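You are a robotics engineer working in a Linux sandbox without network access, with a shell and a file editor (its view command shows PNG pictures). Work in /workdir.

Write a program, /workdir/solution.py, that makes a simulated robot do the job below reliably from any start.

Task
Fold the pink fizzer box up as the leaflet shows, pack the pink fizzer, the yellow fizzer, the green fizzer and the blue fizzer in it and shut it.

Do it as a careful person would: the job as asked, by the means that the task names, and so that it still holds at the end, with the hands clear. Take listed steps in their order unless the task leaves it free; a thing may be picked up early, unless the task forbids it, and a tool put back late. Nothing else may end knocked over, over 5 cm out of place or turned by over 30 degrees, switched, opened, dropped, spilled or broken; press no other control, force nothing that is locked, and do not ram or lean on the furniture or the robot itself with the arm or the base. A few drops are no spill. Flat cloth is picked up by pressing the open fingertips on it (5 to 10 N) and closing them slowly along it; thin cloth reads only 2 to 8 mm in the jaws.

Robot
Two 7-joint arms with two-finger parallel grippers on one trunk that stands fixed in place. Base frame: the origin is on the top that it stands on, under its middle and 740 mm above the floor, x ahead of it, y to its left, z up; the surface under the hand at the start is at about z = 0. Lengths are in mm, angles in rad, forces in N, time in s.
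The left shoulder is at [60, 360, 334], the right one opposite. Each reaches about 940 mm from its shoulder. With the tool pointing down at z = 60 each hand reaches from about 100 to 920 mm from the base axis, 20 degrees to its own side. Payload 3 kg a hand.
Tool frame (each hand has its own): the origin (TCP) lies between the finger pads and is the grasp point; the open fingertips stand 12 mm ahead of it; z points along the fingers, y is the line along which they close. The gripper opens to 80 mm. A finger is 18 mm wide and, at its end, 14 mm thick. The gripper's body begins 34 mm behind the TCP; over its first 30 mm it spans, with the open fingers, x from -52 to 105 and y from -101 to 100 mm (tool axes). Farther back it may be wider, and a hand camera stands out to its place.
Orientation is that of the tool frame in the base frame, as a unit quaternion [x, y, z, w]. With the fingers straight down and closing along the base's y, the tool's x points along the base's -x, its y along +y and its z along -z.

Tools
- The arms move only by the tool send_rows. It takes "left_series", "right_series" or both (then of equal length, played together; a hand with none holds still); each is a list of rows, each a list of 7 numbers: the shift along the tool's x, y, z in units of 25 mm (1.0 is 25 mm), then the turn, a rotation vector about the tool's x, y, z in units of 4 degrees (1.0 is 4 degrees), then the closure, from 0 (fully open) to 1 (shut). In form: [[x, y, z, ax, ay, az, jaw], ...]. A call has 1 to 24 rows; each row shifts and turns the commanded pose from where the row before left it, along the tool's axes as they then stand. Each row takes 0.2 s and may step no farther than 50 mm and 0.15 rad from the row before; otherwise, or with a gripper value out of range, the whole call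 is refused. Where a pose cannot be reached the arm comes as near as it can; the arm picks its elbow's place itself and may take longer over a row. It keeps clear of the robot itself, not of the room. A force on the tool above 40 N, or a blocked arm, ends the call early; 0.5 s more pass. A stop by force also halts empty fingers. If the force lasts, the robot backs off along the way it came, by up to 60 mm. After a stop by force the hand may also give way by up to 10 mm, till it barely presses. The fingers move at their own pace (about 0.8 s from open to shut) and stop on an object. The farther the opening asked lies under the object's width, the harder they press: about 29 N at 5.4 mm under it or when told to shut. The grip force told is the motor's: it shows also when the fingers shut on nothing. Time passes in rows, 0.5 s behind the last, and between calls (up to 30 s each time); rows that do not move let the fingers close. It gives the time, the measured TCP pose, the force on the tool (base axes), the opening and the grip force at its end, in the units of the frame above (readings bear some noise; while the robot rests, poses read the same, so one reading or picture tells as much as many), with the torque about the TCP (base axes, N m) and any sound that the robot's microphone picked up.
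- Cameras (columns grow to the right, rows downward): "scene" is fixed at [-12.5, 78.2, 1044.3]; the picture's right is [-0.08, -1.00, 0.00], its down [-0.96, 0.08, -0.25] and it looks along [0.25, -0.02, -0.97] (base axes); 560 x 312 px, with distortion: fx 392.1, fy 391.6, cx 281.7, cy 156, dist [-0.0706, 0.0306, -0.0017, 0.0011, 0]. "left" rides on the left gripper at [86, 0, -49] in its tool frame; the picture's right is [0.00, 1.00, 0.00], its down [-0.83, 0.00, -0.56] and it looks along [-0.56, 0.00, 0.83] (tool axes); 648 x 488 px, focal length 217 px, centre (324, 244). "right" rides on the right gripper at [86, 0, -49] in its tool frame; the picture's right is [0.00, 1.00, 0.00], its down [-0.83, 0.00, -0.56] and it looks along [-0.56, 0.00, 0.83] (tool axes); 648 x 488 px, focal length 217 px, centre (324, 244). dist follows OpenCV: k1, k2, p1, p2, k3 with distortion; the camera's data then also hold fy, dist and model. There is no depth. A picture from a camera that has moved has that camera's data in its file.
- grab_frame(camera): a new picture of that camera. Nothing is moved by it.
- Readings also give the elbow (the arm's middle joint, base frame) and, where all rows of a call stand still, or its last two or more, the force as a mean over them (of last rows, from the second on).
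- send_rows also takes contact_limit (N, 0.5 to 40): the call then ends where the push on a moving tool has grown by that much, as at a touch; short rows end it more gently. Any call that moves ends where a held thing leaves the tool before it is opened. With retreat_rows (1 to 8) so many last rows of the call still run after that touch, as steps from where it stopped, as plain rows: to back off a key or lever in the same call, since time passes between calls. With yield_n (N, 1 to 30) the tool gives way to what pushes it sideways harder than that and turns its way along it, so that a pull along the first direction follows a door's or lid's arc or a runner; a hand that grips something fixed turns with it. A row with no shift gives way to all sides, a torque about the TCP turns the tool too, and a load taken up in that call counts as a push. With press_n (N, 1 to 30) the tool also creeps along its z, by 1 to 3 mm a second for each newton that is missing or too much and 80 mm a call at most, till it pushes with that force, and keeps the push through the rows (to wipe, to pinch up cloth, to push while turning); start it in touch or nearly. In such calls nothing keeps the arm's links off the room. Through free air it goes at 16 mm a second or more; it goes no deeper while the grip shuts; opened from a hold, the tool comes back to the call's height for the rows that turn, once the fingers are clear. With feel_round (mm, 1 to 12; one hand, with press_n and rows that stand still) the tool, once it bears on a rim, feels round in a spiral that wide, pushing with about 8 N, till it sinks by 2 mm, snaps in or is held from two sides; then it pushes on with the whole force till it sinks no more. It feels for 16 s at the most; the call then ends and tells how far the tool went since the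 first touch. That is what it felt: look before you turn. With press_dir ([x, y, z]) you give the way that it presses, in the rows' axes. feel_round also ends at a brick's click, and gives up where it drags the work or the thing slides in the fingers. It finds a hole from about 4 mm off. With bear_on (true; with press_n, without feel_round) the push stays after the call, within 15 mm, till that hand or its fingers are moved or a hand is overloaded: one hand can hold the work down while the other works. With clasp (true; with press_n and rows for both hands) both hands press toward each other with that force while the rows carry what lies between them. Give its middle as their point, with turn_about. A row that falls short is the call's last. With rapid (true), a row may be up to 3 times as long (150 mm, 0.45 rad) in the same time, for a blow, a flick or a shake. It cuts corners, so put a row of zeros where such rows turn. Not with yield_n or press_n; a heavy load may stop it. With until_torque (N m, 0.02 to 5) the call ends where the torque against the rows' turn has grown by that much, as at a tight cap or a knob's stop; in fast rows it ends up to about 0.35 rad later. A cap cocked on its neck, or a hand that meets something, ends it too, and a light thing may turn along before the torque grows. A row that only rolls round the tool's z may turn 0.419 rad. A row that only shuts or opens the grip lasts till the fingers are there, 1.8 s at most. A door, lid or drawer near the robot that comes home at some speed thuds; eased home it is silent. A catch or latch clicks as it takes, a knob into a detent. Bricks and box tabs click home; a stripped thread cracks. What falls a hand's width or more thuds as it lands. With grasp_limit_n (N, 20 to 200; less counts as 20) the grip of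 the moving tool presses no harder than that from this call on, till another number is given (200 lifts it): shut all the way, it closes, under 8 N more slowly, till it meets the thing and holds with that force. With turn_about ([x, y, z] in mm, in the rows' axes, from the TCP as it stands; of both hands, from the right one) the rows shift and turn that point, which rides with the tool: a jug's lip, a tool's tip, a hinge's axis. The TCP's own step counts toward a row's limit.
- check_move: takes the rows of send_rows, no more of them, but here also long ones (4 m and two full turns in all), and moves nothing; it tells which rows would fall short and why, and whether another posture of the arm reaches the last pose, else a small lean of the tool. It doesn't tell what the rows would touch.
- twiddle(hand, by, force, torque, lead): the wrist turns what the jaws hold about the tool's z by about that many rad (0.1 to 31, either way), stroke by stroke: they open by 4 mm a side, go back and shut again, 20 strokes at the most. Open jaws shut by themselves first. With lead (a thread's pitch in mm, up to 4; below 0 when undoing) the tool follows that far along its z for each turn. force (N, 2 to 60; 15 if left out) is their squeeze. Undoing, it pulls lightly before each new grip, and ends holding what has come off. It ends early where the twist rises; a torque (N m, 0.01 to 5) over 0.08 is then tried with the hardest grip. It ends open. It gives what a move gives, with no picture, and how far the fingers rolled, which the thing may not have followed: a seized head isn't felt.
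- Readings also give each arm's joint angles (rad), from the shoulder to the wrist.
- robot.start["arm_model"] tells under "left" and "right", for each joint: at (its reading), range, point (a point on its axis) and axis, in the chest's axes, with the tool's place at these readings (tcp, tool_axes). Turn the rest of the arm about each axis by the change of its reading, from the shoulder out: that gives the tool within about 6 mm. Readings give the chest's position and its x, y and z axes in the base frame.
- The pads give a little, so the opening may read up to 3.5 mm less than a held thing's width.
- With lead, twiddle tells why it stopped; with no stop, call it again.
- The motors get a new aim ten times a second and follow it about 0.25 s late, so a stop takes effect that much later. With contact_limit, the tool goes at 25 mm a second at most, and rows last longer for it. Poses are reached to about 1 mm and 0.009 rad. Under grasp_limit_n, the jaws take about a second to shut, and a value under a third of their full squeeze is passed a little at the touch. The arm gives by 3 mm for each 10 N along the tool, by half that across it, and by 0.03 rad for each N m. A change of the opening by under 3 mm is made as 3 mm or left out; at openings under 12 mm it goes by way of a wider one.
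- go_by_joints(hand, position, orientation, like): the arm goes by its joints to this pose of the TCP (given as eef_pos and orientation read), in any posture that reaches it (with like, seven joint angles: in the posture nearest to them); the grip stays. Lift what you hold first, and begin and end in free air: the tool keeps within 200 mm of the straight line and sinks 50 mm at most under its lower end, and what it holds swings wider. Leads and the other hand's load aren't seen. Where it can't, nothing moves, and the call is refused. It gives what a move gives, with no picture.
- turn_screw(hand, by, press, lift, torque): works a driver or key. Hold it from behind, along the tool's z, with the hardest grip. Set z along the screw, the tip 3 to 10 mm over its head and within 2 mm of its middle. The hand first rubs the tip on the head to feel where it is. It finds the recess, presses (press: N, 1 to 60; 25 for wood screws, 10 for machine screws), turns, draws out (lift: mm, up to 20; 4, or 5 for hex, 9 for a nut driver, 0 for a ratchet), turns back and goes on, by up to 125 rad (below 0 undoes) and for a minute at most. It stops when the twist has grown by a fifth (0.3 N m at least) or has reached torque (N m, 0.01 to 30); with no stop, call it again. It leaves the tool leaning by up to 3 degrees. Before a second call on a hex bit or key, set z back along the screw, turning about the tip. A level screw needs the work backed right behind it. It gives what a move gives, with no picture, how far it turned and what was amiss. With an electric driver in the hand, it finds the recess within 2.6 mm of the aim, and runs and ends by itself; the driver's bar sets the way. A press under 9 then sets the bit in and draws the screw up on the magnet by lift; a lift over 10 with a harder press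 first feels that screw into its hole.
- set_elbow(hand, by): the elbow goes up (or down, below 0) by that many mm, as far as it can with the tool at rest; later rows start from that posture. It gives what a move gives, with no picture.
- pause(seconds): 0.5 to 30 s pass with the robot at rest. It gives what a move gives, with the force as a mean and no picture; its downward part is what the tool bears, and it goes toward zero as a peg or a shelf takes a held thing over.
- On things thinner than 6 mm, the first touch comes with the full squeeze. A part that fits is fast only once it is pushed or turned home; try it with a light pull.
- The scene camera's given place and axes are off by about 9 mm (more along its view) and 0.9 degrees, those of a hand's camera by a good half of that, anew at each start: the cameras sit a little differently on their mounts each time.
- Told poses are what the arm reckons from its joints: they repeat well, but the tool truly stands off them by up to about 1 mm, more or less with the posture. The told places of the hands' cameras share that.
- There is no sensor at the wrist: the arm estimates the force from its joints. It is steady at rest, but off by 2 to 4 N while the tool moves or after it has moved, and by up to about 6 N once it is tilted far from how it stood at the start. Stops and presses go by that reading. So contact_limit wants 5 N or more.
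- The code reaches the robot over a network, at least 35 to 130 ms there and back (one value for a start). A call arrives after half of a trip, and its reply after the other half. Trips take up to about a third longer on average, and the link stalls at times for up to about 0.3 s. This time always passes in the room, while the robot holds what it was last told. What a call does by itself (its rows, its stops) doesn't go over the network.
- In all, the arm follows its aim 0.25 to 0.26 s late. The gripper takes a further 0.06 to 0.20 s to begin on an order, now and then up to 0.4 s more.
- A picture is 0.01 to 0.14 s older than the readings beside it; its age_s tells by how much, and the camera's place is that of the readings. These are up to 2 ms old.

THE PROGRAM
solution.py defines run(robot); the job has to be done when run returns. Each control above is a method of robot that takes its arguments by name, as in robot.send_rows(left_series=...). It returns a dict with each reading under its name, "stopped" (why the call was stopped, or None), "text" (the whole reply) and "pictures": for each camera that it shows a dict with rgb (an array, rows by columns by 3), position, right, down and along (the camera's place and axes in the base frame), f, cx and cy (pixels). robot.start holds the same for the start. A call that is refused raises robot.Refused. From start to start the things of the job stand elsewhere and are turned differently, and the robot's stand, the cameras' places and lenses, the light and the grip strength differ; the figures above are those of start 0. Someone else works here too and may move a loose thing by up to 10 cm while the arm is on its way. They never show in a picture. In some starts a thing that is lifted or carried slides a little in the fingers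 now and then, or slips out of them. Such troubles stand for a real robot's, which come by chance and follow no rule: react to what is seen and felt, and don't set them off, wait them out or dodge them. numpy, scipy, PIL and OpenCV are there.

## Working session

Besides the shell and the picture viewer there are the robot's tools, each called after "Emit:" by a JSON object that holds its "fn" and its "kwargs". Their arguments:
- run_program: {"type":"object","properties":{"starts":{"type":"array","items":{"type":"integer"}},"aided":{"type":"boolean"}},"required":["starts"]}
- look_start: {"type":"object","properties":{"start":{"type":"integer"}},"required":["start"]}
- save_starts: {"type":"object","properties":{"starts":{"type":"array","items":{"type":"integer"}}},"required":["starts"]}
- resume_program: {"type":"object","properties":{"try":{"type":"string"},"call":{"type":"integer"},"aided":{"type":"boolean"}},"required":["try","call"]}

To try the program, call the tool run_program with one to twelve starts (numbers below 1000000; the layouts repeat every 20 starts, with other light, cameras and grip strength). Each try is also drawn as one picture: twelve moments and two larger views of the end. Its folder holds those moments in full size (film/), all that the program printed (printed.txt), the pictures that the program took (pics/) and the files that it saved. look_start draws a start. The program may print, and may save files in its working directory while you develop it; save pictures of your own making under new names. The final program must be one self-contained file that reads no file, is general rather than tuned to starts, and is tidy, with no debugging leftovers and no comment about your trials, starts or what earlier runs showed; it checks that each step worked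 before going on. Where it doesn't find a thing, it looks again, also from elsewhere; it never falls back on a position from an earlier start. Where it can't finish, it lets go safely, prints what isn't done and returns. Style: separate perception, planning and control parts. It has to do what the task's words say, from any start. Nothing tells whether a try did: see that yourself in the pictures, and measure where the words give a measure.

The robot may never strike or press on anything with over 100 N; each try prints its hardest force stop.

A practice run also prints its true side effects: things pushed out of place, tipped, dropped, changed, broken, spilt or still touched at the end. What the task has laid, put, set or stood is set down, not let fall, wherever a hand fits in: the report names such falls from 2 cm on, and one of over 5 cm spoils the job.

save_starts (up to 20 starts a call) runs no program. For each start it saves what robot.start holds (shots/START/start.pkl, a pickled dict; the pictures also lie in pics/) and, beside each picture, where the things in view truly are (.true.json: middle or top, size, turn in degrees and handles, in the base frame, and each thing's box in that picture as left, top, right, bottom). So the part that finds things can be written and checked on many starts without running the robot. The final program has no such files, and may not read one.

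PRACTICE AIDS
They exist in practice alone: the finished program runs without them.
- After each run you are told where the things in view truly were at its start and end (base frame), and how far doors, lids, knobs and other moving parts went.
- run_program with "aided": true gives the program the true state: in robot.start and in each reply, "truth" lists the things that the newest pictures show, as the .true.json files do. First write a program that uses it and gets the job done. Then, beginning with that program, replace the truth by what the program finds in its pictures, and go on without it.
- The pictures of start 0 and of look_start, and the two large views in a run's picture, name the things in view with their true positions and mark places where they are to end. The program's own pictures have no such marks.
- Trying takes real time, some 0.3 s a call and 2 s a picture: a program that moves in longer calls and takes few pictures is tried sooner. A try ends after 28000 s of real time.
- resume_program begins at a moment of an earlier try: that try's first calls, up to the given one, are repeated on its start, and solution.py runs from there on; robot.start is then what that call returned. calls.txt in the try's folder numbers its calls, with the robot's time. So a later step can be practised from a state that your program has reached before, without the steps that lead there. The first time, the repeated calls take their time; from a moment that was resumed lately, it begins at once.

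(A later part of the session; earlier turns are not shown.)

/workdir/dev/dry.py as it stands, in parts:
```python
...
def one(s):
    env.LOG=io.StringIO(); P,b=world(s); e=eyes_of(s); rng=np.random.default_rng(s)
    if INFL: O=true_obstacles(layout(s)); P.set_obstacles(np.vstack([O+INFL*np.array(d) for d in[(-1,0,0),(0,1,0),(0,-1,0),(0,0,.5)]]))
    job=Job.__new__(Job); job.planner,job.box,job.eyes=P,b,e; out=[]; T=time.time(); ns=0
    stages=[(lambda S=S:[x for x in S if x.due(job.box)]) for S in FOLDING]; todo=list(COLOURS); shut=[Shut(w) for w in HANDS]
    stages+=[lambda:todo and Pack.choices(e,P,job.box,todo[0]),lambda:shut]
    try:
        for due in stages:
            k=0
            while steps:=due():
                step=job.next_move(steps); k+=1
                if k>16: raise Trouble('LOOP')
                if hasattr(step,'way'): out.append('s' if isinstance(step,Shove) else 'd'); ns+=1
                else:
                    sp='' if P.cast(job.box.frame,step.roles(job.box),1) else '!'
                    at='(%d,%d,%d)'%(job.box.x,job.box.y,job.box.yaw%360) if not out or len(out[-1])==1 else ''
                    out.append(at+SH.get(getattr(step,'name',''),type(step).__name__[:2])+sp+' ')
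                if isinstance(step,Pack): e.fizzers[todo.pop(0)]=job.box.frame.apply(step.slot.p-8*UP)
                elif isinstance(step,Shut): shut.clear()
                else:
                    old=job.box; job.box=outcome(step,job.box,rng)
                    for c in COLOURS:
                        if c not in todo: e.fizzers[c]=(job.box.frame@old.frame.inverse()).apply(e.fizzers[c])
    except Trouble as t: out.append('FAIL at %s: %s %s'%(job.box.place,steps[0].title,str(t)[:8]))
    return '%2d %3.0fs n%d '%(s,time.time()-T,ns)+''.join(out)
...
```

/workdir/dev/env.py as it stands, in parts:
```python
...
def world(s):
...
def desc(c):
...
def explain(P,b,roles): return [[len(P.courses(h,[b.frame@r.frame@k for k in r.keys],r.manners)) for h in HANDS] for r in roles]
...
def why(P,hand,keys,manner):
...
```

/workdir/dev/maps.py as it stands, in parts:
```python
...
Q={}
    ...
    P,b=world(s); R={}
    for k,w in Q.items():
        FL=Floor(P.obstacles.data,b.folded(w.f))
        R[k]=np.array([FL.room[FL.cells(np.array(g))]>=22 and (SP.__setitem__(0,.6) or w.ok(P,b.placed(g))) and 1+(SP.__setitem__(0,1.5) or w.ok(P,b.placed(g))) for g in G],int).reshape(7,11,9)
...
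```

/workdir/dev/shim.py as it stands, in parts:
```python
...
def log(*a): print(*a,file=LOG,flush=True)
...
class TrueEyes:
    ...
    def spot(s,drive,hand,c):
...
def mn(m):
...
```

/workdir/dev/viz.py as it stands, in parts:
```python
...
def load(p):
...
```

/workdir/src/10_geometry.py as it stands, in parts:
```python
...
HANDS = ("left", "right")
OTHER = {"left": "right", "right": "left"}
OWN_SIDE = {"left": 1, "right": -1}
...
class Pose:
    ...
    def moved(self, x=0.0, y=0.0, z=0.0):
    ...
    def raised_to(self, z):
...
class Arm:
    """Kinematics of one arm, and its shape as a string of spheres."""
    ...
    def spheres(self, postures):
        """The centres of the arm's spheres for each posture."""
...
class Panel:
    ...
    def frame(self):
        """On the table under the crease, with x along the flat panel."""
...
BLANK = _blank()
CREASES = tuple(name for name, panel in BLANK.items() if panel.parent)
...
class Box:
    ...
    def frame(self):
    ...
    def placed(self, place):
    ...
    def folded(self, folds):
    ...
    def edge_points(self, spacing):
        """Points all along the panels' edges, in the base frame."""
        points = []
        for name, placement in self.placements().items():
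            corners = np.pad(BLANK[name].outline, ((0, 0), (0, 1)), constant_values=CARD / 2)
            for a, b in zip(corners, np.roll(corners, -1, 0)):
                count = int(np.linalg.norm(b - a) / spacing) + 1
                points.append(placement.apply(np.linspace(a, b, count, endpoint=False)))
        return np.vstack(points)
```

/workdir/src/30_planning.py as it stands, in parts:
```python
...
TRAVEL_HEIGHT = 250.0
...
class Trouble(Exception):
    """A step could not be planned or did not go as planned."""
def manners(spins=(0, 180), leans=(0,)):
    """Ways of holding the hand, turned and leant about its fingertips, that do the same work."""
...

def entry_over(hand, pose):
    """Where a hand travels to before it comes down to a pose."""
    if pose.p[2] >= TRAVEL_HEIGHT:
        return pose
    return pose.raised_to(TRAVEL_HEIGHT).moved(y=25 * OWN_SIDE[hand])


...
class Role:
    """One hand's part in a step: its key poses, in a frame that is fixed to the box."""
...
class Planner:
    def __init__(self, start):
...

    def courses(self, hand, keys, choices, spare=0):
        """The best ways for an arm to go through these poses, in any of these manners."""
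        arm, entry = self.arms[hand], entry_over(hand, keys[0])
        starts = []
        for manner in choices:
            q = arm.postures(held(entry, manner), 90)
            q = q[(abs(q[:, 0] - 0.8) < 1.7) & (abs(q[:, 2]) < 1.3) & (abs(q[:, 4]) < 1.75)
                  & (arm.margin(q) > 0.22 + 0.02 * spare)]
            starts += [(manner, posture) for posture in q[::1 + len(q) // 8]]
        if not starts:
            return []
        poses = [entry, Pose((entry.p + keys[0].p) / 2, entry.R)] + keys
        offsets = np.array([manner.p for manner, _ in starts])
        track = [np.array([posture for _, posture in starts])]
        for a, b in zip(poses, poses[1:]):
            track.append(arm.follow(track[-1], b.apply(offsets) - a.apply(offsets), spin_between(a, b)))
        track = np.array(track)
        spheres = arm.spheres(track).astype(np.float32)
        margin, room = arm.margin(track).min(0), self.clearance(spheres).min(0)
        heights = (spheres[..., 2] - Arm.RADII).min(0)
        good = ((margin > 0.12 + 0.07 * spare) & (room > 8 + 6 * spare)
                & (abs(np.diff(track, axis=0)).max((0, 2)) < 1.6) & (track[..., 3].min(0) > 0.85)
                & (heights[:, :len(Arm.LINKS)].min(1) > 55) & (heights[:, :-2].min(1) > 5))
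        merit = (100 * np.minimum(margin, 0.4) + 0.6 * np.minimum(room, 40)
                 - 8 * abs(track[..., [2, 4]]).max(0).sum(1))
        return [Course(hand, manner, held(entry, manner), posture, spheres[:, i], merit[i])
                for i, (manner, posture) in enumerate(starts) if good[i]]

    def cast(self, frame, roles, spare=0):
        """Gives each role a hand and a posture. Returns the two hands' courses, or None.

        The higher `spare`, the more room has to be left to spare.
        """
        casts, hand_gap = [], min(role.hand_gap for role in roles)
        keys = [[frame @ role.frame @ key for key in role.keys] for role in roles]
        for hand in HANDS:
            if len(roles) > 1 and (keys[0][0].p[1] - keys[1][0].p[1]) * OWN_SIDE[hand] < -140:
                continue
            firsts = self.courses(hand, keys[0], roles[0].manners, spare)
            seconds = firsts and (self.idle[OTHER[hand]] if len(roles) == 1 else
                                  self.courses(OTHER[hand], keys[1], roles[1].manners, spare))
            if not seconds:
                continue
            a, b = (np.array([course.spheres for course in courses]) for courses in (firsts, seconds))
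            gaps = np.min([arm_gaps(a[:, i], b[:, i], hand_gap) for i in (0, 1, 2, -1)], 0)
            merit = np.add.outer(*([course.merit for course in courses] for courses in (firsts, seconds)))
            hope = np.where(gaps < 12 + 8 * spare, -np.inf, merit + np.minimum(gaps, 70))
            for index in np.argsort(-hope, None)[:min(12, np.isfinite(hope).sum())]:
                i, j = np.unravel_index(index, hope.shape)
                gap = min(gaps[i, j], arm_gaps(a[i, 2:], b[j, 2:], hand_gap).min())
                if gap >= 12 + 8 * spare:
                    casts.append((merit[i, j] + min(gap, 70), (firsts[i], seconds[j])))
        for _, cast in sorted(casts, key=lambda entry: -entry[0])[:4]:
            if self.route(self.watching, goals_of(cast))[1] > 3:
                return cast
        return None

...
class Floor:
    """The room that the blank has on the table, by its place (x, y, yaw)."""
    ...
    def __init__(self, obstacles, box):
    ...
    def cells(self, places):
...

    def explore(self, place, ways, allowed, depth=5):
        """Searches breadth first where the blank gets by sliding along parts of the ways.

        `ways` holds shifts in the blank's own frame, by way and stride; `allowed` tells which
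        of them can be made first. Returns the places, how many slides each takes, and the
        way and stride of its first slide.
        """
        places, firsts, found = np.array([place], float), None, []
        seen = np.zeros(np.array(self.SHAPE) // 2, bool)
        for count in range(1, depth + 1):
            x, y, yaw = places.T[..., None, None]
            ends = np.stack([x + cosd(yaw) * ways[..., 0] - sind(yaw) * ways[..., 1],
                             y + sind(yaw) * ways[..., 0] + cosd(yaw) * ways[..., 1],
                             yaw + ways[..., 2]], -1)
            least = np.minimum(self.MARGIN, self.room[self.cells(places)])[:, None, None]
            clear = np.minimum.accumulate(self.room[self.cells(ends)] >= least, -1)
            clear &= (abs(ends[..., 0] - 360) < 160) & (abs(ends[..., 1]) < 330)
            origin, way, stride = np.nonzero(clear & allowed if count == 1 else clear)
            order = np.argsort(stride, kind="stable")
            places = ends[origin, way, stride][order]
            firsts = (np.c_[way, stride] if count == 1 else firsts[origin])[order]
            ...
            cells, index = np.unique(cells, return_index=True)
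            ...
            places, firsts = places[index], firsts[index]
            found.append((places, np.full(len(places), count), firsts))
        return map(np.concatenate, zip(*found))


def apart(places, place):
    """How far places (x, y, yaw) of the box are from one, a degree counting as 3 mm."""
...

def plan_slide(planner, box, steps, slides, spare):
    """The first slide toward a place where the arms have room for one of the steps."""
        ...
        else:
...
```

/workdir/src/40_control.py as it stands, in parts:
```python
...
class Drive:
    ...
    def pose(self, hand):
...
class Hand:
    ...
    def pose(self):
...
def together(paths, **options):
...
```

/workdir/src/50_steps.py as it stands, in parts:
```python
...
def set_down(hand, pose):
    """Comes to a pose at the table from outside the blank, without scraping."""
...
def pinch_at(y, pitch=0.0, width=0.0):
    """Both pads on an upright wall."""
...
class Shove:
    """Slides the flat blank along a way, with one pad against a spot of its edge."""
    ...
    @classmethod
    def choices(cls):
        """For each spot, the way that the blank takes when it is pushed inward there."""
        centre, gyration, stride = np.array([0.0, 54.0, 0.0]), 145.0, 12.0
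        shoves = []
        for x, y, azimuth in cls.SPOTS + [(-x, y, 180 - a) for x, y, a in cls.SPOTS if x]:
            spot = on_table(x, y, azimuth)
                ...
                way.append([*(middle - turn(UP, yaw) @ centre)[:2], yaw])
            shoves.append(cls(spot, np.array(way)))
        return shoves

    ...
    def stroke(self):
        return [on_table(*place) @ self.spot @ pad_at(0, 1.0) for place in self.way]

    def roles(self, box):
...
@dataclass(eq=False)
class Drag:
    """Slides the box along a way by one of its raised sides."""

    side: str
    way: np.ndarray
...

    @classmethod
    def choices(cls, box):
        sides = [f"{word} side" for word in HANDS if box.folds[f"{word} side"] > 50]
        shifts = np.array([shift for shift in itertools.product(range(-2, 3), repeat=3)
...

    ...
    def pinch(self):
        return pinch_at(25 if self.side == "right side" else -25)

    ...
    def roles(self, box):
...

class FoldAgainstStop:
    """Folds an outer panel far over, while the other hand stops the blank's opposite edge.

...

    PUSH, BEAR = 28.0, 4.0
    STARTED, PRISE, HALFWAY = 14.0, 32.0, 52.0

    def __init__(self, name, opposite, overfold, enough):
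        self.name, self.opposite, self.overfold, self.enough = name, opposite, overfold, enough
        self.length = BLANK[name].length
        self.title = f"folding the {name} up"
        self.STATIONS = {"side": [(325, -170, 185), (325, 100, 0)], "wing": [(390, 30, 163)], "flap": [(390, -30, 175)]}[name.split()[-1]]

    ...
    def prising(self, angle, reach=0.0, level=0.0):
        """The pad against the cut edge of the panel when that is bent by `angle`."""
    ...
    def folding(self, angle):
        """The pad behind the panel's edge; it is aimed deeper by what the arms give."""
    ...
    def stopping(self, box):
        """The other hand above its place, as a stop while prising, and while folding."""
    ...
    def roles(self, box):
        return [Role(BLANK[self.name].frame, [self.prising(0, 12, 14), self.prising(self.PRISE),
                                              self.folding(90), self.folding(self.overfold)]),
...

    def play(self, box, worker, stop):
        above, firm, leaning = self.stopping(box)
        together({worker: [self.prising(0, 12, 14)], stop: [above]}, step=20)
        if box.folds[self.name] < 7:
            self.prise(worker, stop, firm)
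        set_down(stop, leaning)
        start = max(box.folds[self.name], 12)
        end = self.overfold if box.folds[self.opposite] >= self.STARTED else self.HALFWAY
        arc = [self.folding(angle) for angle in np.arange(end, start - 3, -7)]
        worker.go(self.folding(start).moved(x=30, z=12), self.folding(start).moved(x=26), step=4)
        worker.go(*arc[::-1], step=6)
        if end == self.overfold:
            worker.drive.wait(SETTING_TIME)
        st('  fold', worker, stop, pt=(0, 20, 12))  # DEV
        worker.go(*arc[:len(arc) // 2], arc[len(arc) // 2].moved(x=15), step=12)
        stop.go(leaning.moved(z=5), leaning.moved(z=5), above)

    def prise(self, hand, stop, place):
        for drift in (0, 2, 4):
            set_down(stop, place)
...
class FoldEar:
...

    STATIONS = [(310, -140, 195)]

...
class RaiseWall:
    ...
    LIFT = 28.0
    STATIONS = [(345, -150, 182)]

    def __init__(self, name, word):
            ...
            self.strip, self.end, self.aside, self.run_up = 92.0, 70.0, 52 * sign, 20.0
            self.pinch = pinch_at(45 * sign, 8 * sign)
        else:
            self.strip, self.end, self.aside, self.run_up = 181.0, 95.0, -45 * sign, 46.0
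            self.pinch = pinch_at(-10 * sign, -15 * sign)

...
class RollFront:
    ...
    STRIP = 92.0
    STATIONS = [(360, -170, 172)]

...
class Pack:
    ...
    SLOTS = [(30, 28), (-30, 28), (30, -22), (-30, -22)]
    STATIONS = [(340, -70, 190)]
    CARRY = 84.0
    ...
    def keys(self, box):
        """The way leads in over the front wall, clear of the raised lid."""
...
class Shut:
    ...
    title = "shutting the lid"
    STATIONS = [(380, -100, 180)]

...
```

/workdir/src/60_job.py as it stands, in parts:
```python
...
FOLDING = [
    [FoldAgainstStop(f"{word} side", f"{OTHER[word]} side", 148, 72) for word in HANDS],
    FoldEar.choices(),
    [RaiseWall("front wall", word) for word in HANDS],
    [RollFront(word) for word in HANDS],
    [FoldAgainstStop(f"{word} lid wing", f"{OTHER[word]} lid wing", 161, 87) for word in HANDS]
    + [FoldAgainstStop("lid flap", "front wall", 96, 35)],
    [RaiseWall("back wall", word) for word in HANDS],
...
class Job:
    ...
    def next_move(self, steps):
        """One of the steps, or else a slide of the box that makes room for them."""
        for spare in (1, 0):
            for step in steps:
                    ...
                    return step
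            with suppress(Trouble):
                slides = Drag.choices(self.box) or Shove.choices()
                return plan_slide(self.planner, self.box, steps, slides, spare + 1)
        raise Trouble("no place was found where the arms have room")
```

View /workdir/w/a.png

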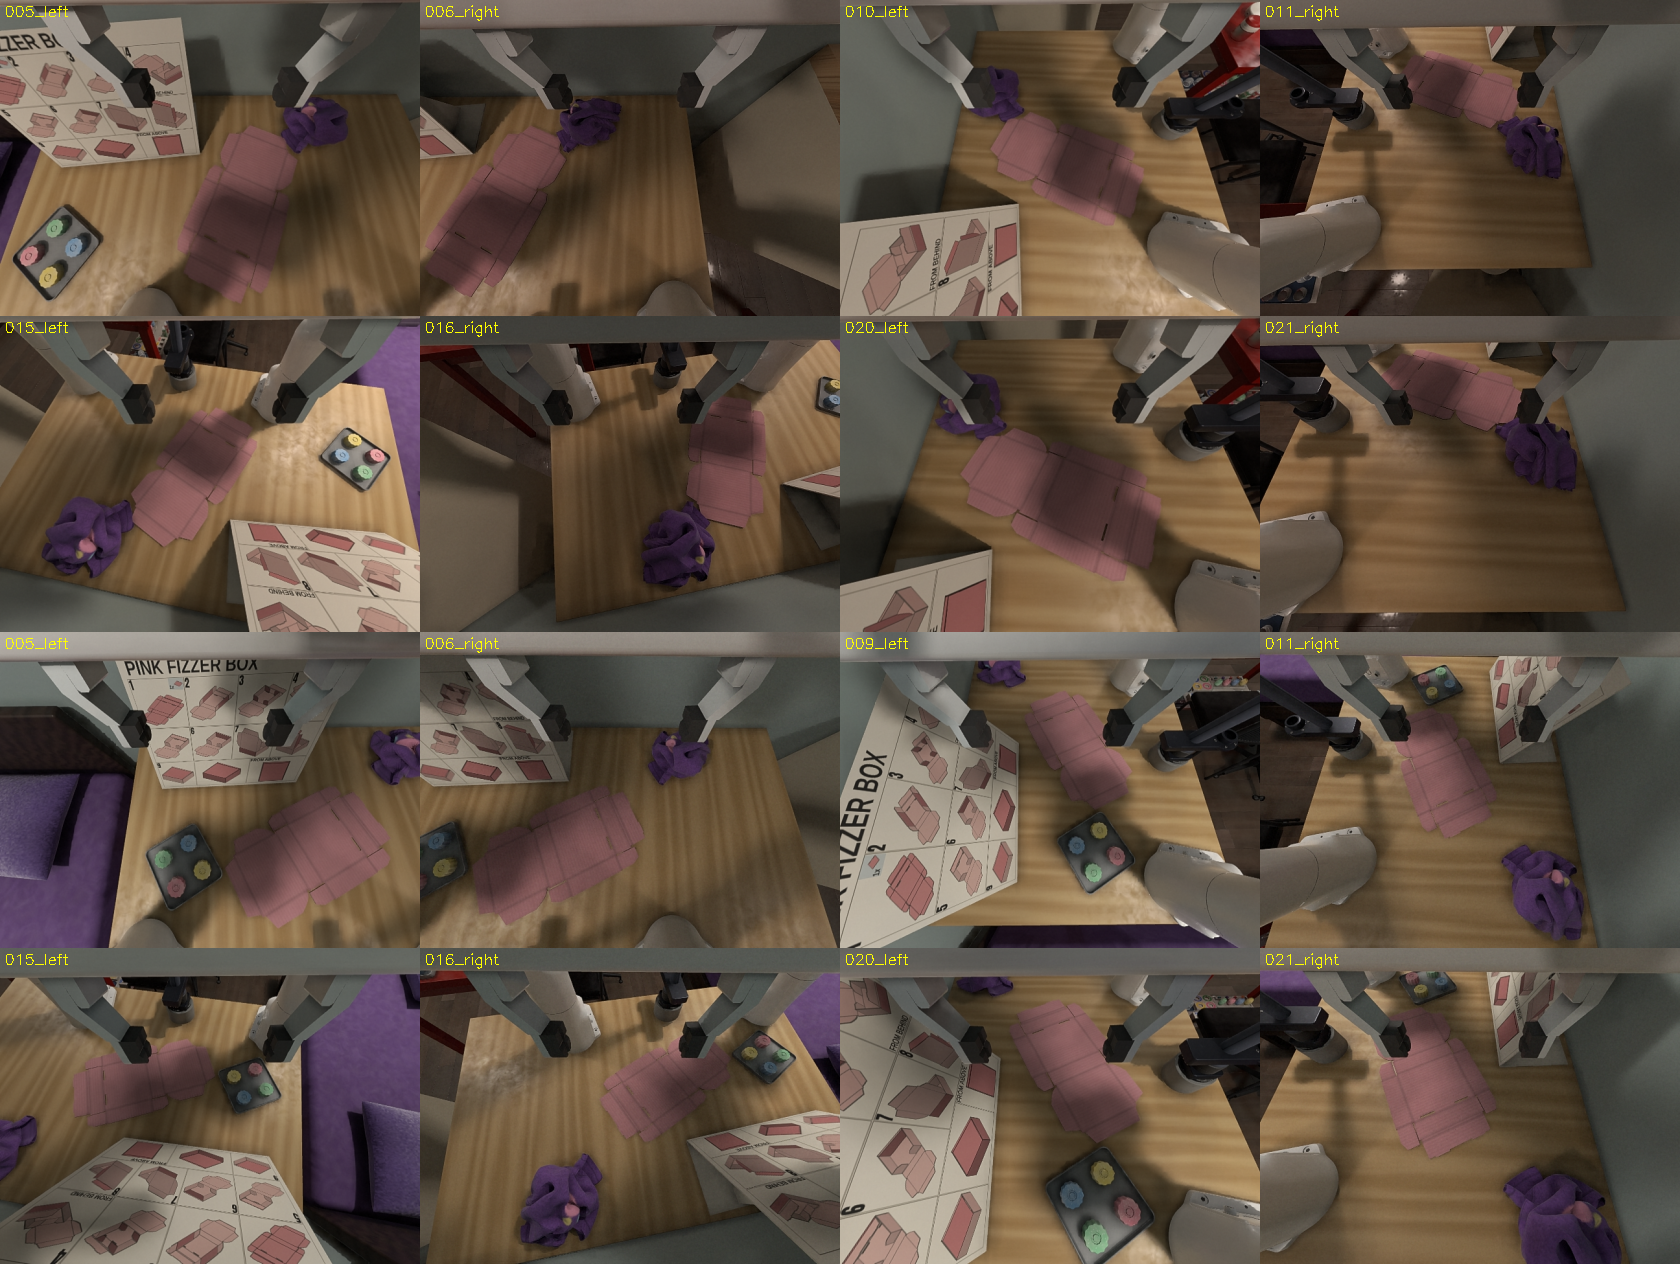

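```bash
cd /workdir && sleep 500; ls w/map*; cat > dev/t.py <<'E'
import pickle,glob,numpy as np
from scipy import ndimage
R=[pickle.load(open(f,'rb')) for f in glob.glob('/workdir/w/map*.pkl')]
def best(keys):
    M=np.mean([np.min([r[k] for k in keys],0) for r in R],0); S=M+ndimage.gaussian_filter(M,.8,mode='nearest')
    i=np.unravel_index(S.argmax(),S.shape); return '%s (%d,%d,%d) %.1f n=%s'%('+'.join(keys),270+25*i[0],-240+30*i[1],140+10*i[2],M[i],['%d/%d'%((np.min([r[k] for k in keys],0)>1).sum(),(np.min([r[k] for k in keys],0)>0).sum()) for r in R])
for k in R[0]: print(best([k]).replace("'",""))
for ks in (['ls0','rs22','ls80'],['rs0','ls22','rs80'],['lfe','rfe','lbe','rbe'],['lw0','rw0','lw92'],['rw0','lw0','rw92']): print(best(ks).replace("'",""))
E
python3 dev/t.py
```

```text
w/map0.pkl
w/map14.pkl
w/map4.pkl
w/map6.pkl
w/map7.pkl
w/map9.pkl
w/maps.log
ls0 (320,-150,180) 2.0 n=[33/39, 26/35, 64/79, 55/66, 59/72, 37/43]
ls22 (320,-150,180) 2.0 n=[28/36, 22/31, 65/76, 52/63, 59/69, 32/41]
ls80 (345,-210,170) 2.0 n=[12/20, 10/17, 27/39, 26/36, 25/37, 15/24]
lw0 (320,30,180) 2.0 n=[21/36, 25/38, 40/60, 30/49, 35/56, 23/40]
lw92 (345,0,160) 1.0 n=[0/12, 0/13, 0/28, 0/16, 0/24, 0/12]
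lfe (270,-90,200) 2.0 n=[51/73, 66/88, 70/100, 57/80, 85/123, 61/84]
lbe (270,-90,200) 2.0 n=[97/107, 118/139, 142/155, 110/121, 164/185, 109/121]
rs0 (320,-210,180) 2.0 n=[14/24, 13/22, 24/43, 21/39, 20/39, 14/25]
rs22 (320,-210,180) 2.0 n=[15/30, 14/25, 21/61, 18/53, 17/56, 15/35]
rs80 (270,-120,190) 0.7 n=[0/1, 0/1, 0/2, 0/0, 0/2, 0/1]
rw0 (295,0,170) 2.0 n=[51/75, 53/77, 63/98, 50/81, 64/97, 54/78]
rw92 (270,0,170) 1.0 n=[0/1, 0/1, 0/3, 0/1, 0/3, 0/2]
rfe (270,-240,190) 2.0 n=[62/77, 62/76, 87/105, 82/94, 87/108, 73/87]
rbe (270,-120,200) 2.0 n=[37/52, 47/63, 58/77, 45/61, 77/99, 44/62]
fw (320,-240,190) 2.0 n=[20/32, 23/39, 28/46, 34/50, 29/48, 18/28]
roll (345,-240,180) 2.0 n=[25/42, 26/52, 47/69, 42/66, 46/77, 27/50]
flap (270,-240,210) 2.0 n=[13/33, 13/34, 13/32, 13/36, 13/32, 14/32]
bw (345,-240,180) 2.0 n=[51/102, 48/99, 66/124, 65/123, 67/127, 56/111]
shut (295,-90,200) 2.0 n=[16/48, 14/53, 23/64, 34/81, 22/68, 16/46]
ls0+rs22+ls80 (320,-210,170) 2.0 n=[3/12, 3/9, 3/23, 3/22, 3/23, 3/14]
rs0+ls22+rs80 (370,-120,150) 0.3 n=[0/0, 0/0, 0/1, 0/0, 0/1, 0/0]
lfe+rfe+lbe+rbe (345,-240,180) 2.0 n=[13/23, 12/18, 16/36, 19/35, 17/39, 15/26]
lw0+rw0+lw92 (345,-30,160) 1.0 n=[0/6, 0/6, 0/9, 0/6, 0/8, 0/5]
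rw0+lw0+rw92 (270,-240,140) 0.0 n=[0/0, 0/0, 0/0, 0/0, 0/0, 0/0]
```

```bash
cd /workdir/dev; cat > t.py <<'E'
from env import *
P,b=world(4); LAT={n:90 for n in CREASES if 'lid' not in n and n!='back wall'}
def by(n): return [s for S in FOLDING for s in S if getattr(s,'name','')==n][0]
for n,f,pls in [('right side',{'left side':80,'right side':22},[(330,-180,175),(370,-120,150)]),('left lid wing',LAT|{'right lid wing':92},[(345,0,160),(330,0,185)]),('right lid wing',LAT|{'left lid wing':92},[(345,0,160),(330,0,185)])]:
    for pl in pls:
        c=b.folded(f).placed(pl); R=by(n).roles(c); print(n,pl,explain(P,c,R))
        K=[[c.frame@r.frame@k for k in r.keys] for r in R]
        for h in HANDS:
            A=P.courses(h,K[0],R[0].manners); B=P.courses(OTHER[h],K[1],R[1].manners)
            if not B: print('    stop',OTHER[h],why(P,OTHER[h],K[1][:1],R[1].manners[0]))
            if A and B:
                o=[]
                for a in A:
                    for e in B:
                        G=np.linalg.norm(a.spheres[2:,None,:,None]-e.spheres[None,2:,None],axis=-1)-Arm.RADII[:,None]-Arm.RADII; G[:,:,25:,25:]=999
                        G0=np.linalg.norm(a.spheres[0,:,None]-e.spheres[0,None],axis=-1)-Arm.RADII[:,None]-Arm.RADII; G0[25:,25:]=999
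                        o.append((round(min(G.min(),G0.min())),round(G0.min()),mn(a.manner),*map(int,np.unravel_index(G.argmin(),G.shape))))
                print('    worker',h,max(o))
E
python3 t.py
```

```text
right side (330, -180, 175) [[5, 0], [8, 6]]
    worker left (-19, 73, 'c', 1, 1, 22, 18)
right side (370, -120, 150) [[8, 7], [7, 4]]
    worker left (24, 69, 'c', 1, 1, 21, 18)
    worker right (-29, -28, 'a', 1, 1, 22, 17)
left lid wing (345, 0, 160) [[5, 6], [1, 0]]
    stop right ['0/0', '136/15 m0.12(j4) r43']
    worker right (20, 91, 'c', 2, 1, 39, 24)
left lid wing (330, 0, 185) [[9, 9], [2, 0]]
    stop right ['0/0', '68/0']
    worker right (-2, 38, 'c', 2, 1, 18, 21)
right lid wing (345, 0, 160) [[1, 0], [7, 5]]
    worker left (11, 99, 'c', 1, 1, 25, 24)
right lid wing (330, 0, 185) [[10, 0], [8, 4]]
    worker left (-25, 19, 'c', 1, 1, 22, 19)
```

```bash
cd /workdir && python3 - <<'E'
s=open('src/50_steps.py').read()
old=s[s.index('''        return [Role(BLANK[self.name].frame, [self.prising(0, 12, 14), self.prising(self.PRISE),'''):s.index('''        set_down(stop, leaning)''')]
new='''        above, firm, leaning = self.stopping(box)
        worker = Role(BLANK[self.name].frame, [self.folding(max(box.folds[self.name], 12)).moved(x=30, z=12),
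                                               self.folding(90), self.folding(self.overfold)],
                      manners(leans=(0, -18, 18)))
        stop = Role(BLANK[self.opposite].frame, [above, leaning],
                    manners([0] if box.folds[self.opposite] > 35 else [0, 180]), hand_gap=-40)
        if box.folds[self.name] < self.FLAT:
            worker.keys[:1] = self.prising(0, 12, 14), self.prising(self.PRISE)
            worker.manners = manners()
            stop.keys.insert(1, firm)
        return [worker, stop]

    def play(self, box, worker, stop):
        above, firm, leaning = self.stopping(box)
        together({worker: self.roles(box)[0].keys[:1], stop: [above]}, step=20)
        if box.folds[self.name] < self.FLAT:
            self.prise(worker, stop, firm)
'''
s=s.replace(old,new).replace("STARTED, PRISE, HALFWAY = 14.0, 32.0, 52.0","FLAT, STARTED, PRISE, HALFWAY = 7.0, 14.0, 32.0, 52.0")
open('src/50_steps.py','w').write(s)
s=open('dev/maps.py').read()
s=s.replace("R={}\n    for k,w in Q.items():","R=pickle.load(open('w/map%d.pkl'%s,'rb'))\n    for k,w in [(k,Q[k]) for k in sys.argv[2:]]:")
open('dev/maps.py','w').write(s)
E
cat > dev/best.py <<'E'
import pickle,glob,sys,numpy as np
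from scipy import ndimage
R=[pickle.load(open(f,'rb')) for f in glob.glob('/workdir/w/map*.pkl')]
def best(keys):
    M=np.mean([np.min([r[k] for k in keys],0) for r in R],0); S=M+ndimage.gaussian_filter(M,.8,mode='constant')
    i=np.unravel_index(S.argmax(),S.shape); return '%s (%d,%d,%d) %.1f n=%s'%('+'.join(keys),270+25*i[0],-240+30*i[1],140+10*i[2],M[i],['%d/%d'%((np.min([r[k] for k in keys],0)>1).sum(),(np.min([r[k] for k in keys],0)>0).sum()) for r in R])
for k in sys.argv[1:]: print(best(k.split('+')).replace("'",""))
E
cd dev; python3 maps.py "[7,9,6]" ls80 rs80 lw92 rw92 & python3 maps.py "[4,0,14]" ls80 rs80 lw92 rw92; wait; python3 best.py ls80 rs80 lw92 rw92 ls0+rs22+ls80 rs0+ls22+rs80 lw0+rw0+lw92 rw0+lw0+rw92 lfe+rfe+lbe+rbe fw roll fw+roll flap bw flap+bw shut bw+shut
```

```text
ls80 (320,-180,180) 2.0 n=[27/31, 24/29, 64/70, 55/60, 57/63, 32/37]
rs80 (320,-210,180) 2.0 n=[40/44, 40/44, 82/95, 71/79, 81/93, 46/50]
lw92 (320,0,190) 2.0 n=[52/63, 53/62, 89/108, 77/91, 87/107, 56/70]
rw92 (320,-30,180) 2.0 n=[106/127, 106/125, 149/178, 124/153, 145/177, 110/140]
ls0+rs22+ls80 (320,-180,180) 2.0 n=[7/19, 7/14, 11/40, 7/31, 8/35, 7/21]
rs0+ls22+rs80 (320,-210,180) 2.0 n=[8/16, 8/14, 13/27, 10/23, 11/24, 8/16]
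lw0+rw0+lw92 (320,0,180) 2.0 n=[4/12, 4/12, 4/15, 4/12, 4/14, 4/11]
rw0+lw0+rw92 (320,0,170) 2.0 n=[8/21, 8/20, 8/24, 8/22, 8/23, 8/20]
lfe+rfe+lbe+rbe (320,-150,190) 2.0 n=[13/23, 12/18, 16/36, 19/35, 17/39, 15/26]
fw (320,-210,180) 2.0 n=[20/32, 23/39, 28/46, 34/50, 29/48, 18/28]
roll (345,-210,170) 2.0 n=[25/42, 26/52, 47/69, 42/66, 46/77, 27/50]
fw+roll (320,-210,180) 2.0 n=[6/18, 7/16, 15/30, 15/30, 18/35, 6/15]
flap (345,-60,190) 2.0 n=[13/33, 13/34, 13/32, 13/36, 13/32, 14/32]
bw (345,-210,180) 2.0 n=[51/102, 48/99, 66/124, 65/123, 67/127, 56/111]
flap+bw (320,-240,190) 2.0 n=[4/14, 4/14, 4/14, 4/14, 4/14, 4/14]
shut (295,-90,200) 2.0 n=[16/48, 14/53, 23/64, 34/81, 22/68, 16/46]
bw+shut (345,-240,190) 1.8 n=[2/11, 1/10, 8/25, 7/27, 9/29, 2/13]
```

```bash
cd /workdir && python3 - <<'E'
import re
s=open('src/50_steps.py').read()
s=s.replace('''    def __init__(self, name, opposite, overfold, enough):
        self.name, self.opposite, self.overfold, self.enough = name, opposite, overfold, enough
        self.length = BLANK[name].length
''','''    def __init__(self, name, opposite, overfold, enough, station):
        self.name, self.opposite, self.overfold, self.enough = name, opposite, overfold, enough
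        self.length, self.station = BLANK[name].length, station
''')
s=re.sub(r'        self.STATIONS = \{"side".*\n','',s)
for a,b in [("[(310, -140, 195)]","(320, -160, 188)"),("[(360, -170, 172)]","(342, -205, 174)"),("[(340, -70, 190)]","(320, -90, 192)"),("[(380, -100, 180)]","(310, -90, 195)")]:
    assert a in s; s=s.replace("STATIONS = "+a,"station = "+b)
s=s.replace("    STATIONS = [(345, -150, 182)]\n","")
s=s.replace("self.pinch = pinch_at(45 * sign, 8 * sign)","self.pinch, self.station = pinch_at(45 * sign, 8 * sign), (325, -205, 180)").replace("self.pinch = pinch_at(-10 * sign, -15 * sign)","self.pinch, self.station = pinch_at(-10 * sign, -15 * sign), (335, -130, 185)")
open('src/50_steps.py','w').write(s)
s=open('src/60_job.py').read()
s=s.replace('side", 148, 72)','side", 148, 72, (320, -195, 178))').replace('161, 87) for word in HANDS]\n    +','161, 87, (322, 0, 175))\n     for word in HANDS] +').replace("96, 35)","96, 35, (345, -60, 190))")
s=s.replace("for spare in (1, 0):","for spare, patience in ((0.8, 40), (0, 300)):").replace("slides, spare + 1)","slides, spare + 0.6, patience)")
open('src/60_job.py','w').write(s)
s=open('src/30_planning.py').read()
a=s.index('def plan_slide')
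s=s[:a]+'''def plan_slide(planner, box, steps, slides, spare, patience):
    """The first slide toward a place where the arms have room for one of the steps.

    It tries so many places at the most, beginning at the steps' station.
    """
    floor = Floor(planner.obstacles.data, box)
    ways = np.array([slide.way for slide in slides])
    allowed = np.ones(ways.shape[:2], bool)
    cramped = [box.place]

    def roomy(place):
        if apart(cramped, place).min() < 12 + 0.25 * len(cramped) or len(cramped) > patience:
            return False
        there = box.placed(place)
        if any(planner.cast(there.frame, step.roles(there), spare) for step in steps):
            return True
        cramped.append(place)
        return False

    for _ in range(40):
        places, counts, firsts = floor.explore(box.place, ways, allowed)
        cost = 70 * counts + 0.25 * apart(places, box.place) + apart(places, steps[0].station)
        clear = floor.room[floor.cells(places)] >= floor.MARGIN
        best = next((i for i in np.argsort(cost) if clear[i] and roomy(places[i])), None)
        if best is None:
            break
        way, stride = firsts[best]
        slide = replace(slides[way], way=ways[way, :stride + 1])
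        log('   slide',way,stride,'to',places[best],'in',counts[best],'tested',len(cramped))  # DEV
        if planner.cast(box.frame, slide.roles(box)):
            return slide
        allowed[way, stride // 2:] = False
    raise Trouble("no place was found where the arms have room")


'''
open('src/30_planning.py','w').write(s)
E
sed -i 's/job.box),1) else/job.box),.8) else/' dev/dry.py; cd dev; timeout 570 python3 dry.py "range(20)" 8 | sed -E 's/\([-0-9,]+\)//g'
```

```text
 0  47s n4 ssssLs Rs FAIL at [ 280.7 -127.9  183. ]: folding the left side up no place
```

```bash
cd /workdir/dev; sed -i 's/p.imap(/p.imap_unordered(/; s/env.LOG=io.StringIO();/env.LOG=open("w\/dry%d.log"%s,"w");/' dry.py; timeout 150 python3 dry.py "[0,1]" 8; wc -l ../w/dry[01].log; tail -32 ../w/dry0.log | cut -c1-80 | sed -n '1,8p;28,32p'; echo; awk 'NR%4==1' ../w/dry1.log | head -20
```

```text
 0  60s n4 ssss(305,-121,187)Ls Rs FAIL at [ 280.7 -127.9  183. ]: folding the left side up no place
  89 ../w/dry0.log
  25 ../w/dry1.log
 114 total
   slide 9 1 to [ 305.3 -138.6  175. ] in 1 tested 3
   slide 56 3 to [ 284.1 -192.2  193.7] in 1 tested 7
   slide 28 1 to [ 316.7 -126.   183. ] in 1 tested 9
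   slide 53 2 to [ 282.7 -166.   195.7] in 1 tested 9
   slide 8 1 to [ 312.9 -126.2  188.4] in 1 tested 9
   slide 80 2 to [ 261.  -173.1  190.4] in 1 tested 11
   slide 5 1 to [ 309.3 -111.7  187.9] in 1 tested 13
   slide 6 1 to [ 304.  -114.7  191. ] in 1 tested 16
   slide 35 0 to [ 297.3 -198.7  177.2] in 2 tested 20
   slide 74 1 to [ 306.1 -176.3  183. ] in 2 tested 20
   slide 97 1 to [ 324.9 -205.4  177. ] in 2 tested 20
   slide 94 1 to [ 306.3 -185.1  179.9] in 2 tested 20
   slide 76 2 to [ 297.3 -189.5  181.7] in 2 tested 20

look t=0 n=0 box=313,-117,2/25/0
   slide 6 19 to [ 306.9 -202.4  177.6] in 4 tested 1
   slide 18 5 to [ 336.4 -202.1  179.2] in 3 tested 2
   slide 18 18 to [ 315.  -185.9  179.9] in 3 tested 1
   slide 2 13 to [ 331.1 -188.   180.8] in 3 tested 2
   slide 6 18 to [ 310.6 -191.6  179.3] in 2 tested 1
   slide 13 14 to [ 330.5 -196.2  177.8] in 2 tested 1
```

```bash
cd /workdir/dev; cat > t.py <<'E'
from env import *
P,b=world(0)
for pl in [(280,-128,183),(300,-190,178),(320,-195,178)]:
    c=b.folded({'right side':80,'left side':22}).placed(pl); d=Drag.choices(c)[0]; d=replace(d,way=d.way[:1]*0); r=d.roles(c)[0]
    print(pl,explain(P,c,[r]),desc(P.cast(c.frame,[r])),[len(P.idle[h]) for h in HANDS])
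    for h in HANDS:
        for m in r.manners: print('  ',h,mn(m),why(P,h,[c.frame@r.frame@r.keys[0]],m))
E
python3 t.py
```

```text
(280, -128, 183) [[0, 0]] -- [20, 19]
   left a ['20/0', '25/17 m0.87(j4) r80']
   left c ['40/1 m0.14(j2) r-47', '44/26 m0.88(j4) r99']
   right a ['6/4 m0.02(j4) r55', '138/28 m0.16(j4) r80']
   right c ['6/4 m0.02(j4) r56', '141/28 m0.16(j4) r99']
(300, -190, 178) [[11, 0]] lc,a/98 [20, 19]
   left a ['20/9 m0.58(j7) r99', '22/14 m0.64(j7) r62']
   left c ['40/12 m0.97(j4) r99', '39/23 m1.03(j4) r62']
   right a ['0/0', '73/4 m0.00(j4) r62']
   right c ['0/0', '74/4 m0.02(j6) r62']
(320, -195, 178) [[11, 0]] lc,a/89 [20, 19]
   left a ['18/9 m0.58(j7) r99', '22/14 m0.71(j7) r70']
   left c ['38/13 m1.01(j4) r99', '42/24 m1.02(j2) r70']
   right a ['0/0', '88/10 m0.05(j4) r10']
   right c ['0/0', '85/9 m0.06(j4) r70']
```

```bash
cd /workdir && python3 - <<'E'
s=open('src/30_planning.py').read()
s=s.replace('''def entry_over(hand, pose):
    """Where a hand travels to before it comes down to a pose."""
    if pose.p[2] >= TRAVEL_HEIGHT:
        return pose
    return pose.raised_to(TRAVEL_HEIGHT).moved(y=25 * OWN_SIDE[hand])
''','''def entry_over(hand, pose, alone):
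    """Where a hand travels to before it comes down to a pose."""
    if pose.p[2] >= TRAVEL_HEIGHT:
        return pose
    return pose.raised_to(TRAVEL_HEIGHT).moved(alone * np.clip(280 - pose.p[0], 0, 90), 25 * OWN_SIDE[hand])
''')
s=s.replace("def courses(self, hand, keys, choices, spare=0):","def courses(self, hand, keys, choices, spare=0, alone=True):").replace("entry_over(hand, keys[0])","entry_over(hand, keys[0], alone)")
s=s.replace("firsts = self.courses(hand, keys[0], roles[0].manners, spare)","firsts = self.courses(hand, keys[0], roles[0].manners, spare, len(roles) == 1)").replace("roles[1].manners, spare))","roles[1].manners, spare, False))")
s=s.replace("def explore(self, place, ways, allowed, depth=5):","def explore(self, place, station, ways, allowed, depth=6):")
s=s.replace('''            found.append((places, np.full(len(places), count), firsts))
''','''            found.append((places, np.full(len(places), count), firsts))
            order, beam = np.argsort(apart(places, station)), 200000 // allowed.size
            order = np.r_[order[:beam], order[beam::1 + len(order) // beam]]
            places, firsts = places[order], firsts[order]
''')
s=s.replace('''        `ways` holds shifts''','''        It goes on from the places nearest to `station` and from a sample of the others.
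        `ways` holds shifts''')
s=s.replace("floor.explore(box.place, ways, allowed)","floor.explore(box.place, steps[0].station, ways, allowed)")
s=s.replace('''    allowed = np.ones(ways.shape[:2], bool)
    cramped''','''    spots = {slide.spot: replace(slide, way=np.zeros((1, 3))) for slide in slides}
    spots = [spot for spot, slide in spots.items() if planner.cast(box.frame, slide.roles(box))]
    slides = [slide for slide in slides if slide.spot in spots]
    if not slides:
        raise Trouble("no hand gets at the box")
    ways = np.array([slide.way for slide in slides])
    allowed = np.ones(ways.shape[:2], bool)
    cramped''').replace('''    floor = Floor(planner.obstacles.data, box)
    ways = np.array([slide.way for slide in slides])
''','''    floor = Floor(planner.obstacles.data, box)
''')
open('src/30_planning.py','w').write(s)
s=open('src/50_steps.py').read()
a=s.index('class Drag:'); b=s.index('class FoldAgainstStop')
s=s[:a]+s[a:b].replace("    side: str","    spot: str").replace("self.side","self.spot")+s[b:]
s=s.replace('''    def choices(cls):
        """For each spot, the way that the blank takes when it is pushed inward there."""''','''    def choices(cls, box):
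        """For each spot that lies flat, the way that the blank takes when it is pushed inward there."""''')
s=s.replace('''        shoves = []
''','''        shoves, edges = [], cKDTree(box.placed((0, 0, 0)).edge_points(2))
''').replace('''            shoves.append(cls(spot, np.array(way)))''','''            if edges.query(spot.p)[0] < 4.5:
                shoves.append(cls(spot, np.array(way)))''')
open('src/50_steps.py','w').write(s)
s=open('src/60_job.py').read()
s=s.replace('''            with suppress(Trouble):
                slides = Drag.choices(self.box) or Shove.choices()
                return plan_slide(self.planner, self.box, steps, slides, spare + 0.6, patience)''','''            for slide in (Drag, Shove):
                with suppress(Trouble):
                    return plan_slide(self.planner, self.box, steps, slide.choices(self.box),
                                      spare + 0.6, patience)''')
open('src/60_job.py','w').write(s)
E
cd dev; timeout 570 python3 dry.py "range(20)" 8 | sed -E 's/\([-0-9,]+\)//g'
```

```text
 1  17s n5 ssssRs sFAIL at [ 232.2 -138.5  134.4]: folding the left side up no place
 0  19s n11 sssLs Rs dLs RFe RBe LBe dLFe fw dRo dLw Rw Lw dfl dbw dPa Pa Pa Pa dSh 
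 3  12s n7 Ls ssRs Ls RFe RBe LFe LBe fw Ro dLw Rw dLw dfl dbw dPa Pa Pa Pa Sh 
 2  22s n11 sssssLs Rs dLs RFe RBe LFe LBe fw Ro dLw Rw Lw dfl dbw dPa dPa Pa Pa Sh 
 4  11s n7 Rs sLs Rs RFe LBe dRBe LFe fw dRo dLw Rw Lw dfl dbw Pa Pa Pa Pa dSh 
 5  15s n11 ssssLs Rs Ls RFe LBe dRBe LFe fw dRo dLw dRw Lw dfl dbw Pa Pa Pa Pa dSh 
 6  13s n8 sRs ssLs Rs RFe RBe LFe LBe dfw Ro dLw Rw Lw dfl dbw Pa Pa Pa Pa dSh 
 7  11s n8 Ls sRs Ls RFe LBe dRBe LFe fw dRo dLw Rw Lw dfl dbw dPa Pa Pa Pa dSh 
 8  11s n8 sLs sRs Ls RFe LFe LBe dRBe fw dRo dLw Rw Lw dfl dbw Pa Pa Pa Pa dSh 
 9  11s n7 Rs ssLs Rs RFe RBe LFe LBe fw Ro dLw Rw Lw dfl dbw dPa Pa Pa Pa dSh 
10  12s n9 sLs sRs Ls RFe LBe dRBe LFe fw dRo dRw dLw Rw dfl dbw Pa Pa Pa Pa dSh 
11   8s n6 Rs sLs Rs RFe LBe dRBe LFe fw dRo dLw Rw Lw dfl dbw Pa Pa Pa Pa Sh 
12  12s n7 Rs ssLs Rs RFe LBe dRBe LFe fw dRo dLw Rw Lw dfl dbw Pa Pa Pa Pa Sh 
13  12s n7 Rs sLs Rs RFe RBe LFe LBe fw Ro dLw Rw dLw dfl dbw Pa Pa Pa dPa dSh 
14  14s n10 Ls ssRs Ls RBe LFe dLBe dRFe fw dRo dLw Rw Lw dfl ddbw Pa Pa Pa Pa dSh 
16   9s n7 Ls sRs Ls LBe dRFe RBe LFe fw dRo dLw Rw Lw dfl dbw dPa Pa Pa Pa Sh 
15  28s n13 ssssLs sssRs Ls RFe LFe LBe dRBe fw Ro fl dLw dRw Lw bw Pa Pa! dddPa Pa Sh 
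17  14s n7 Ls Rs Ls RBe LFe dRFe LBe fw dRo dLw Rw Lw dfl dbw dPa Pa Pa Pa dSh 
18  13s n6 ssLs Rs Ls RFe RBe LFe LBe fw Ro fl dRw dLw Rw dbw Pa Pa Pa Pa dSh 
19  14s n8 ssLs Rs Ls RFe LFe LBe dRBe fw dRo dLw Rw Lw dfl dbw Pa Pa Pa Pa dSh 
```

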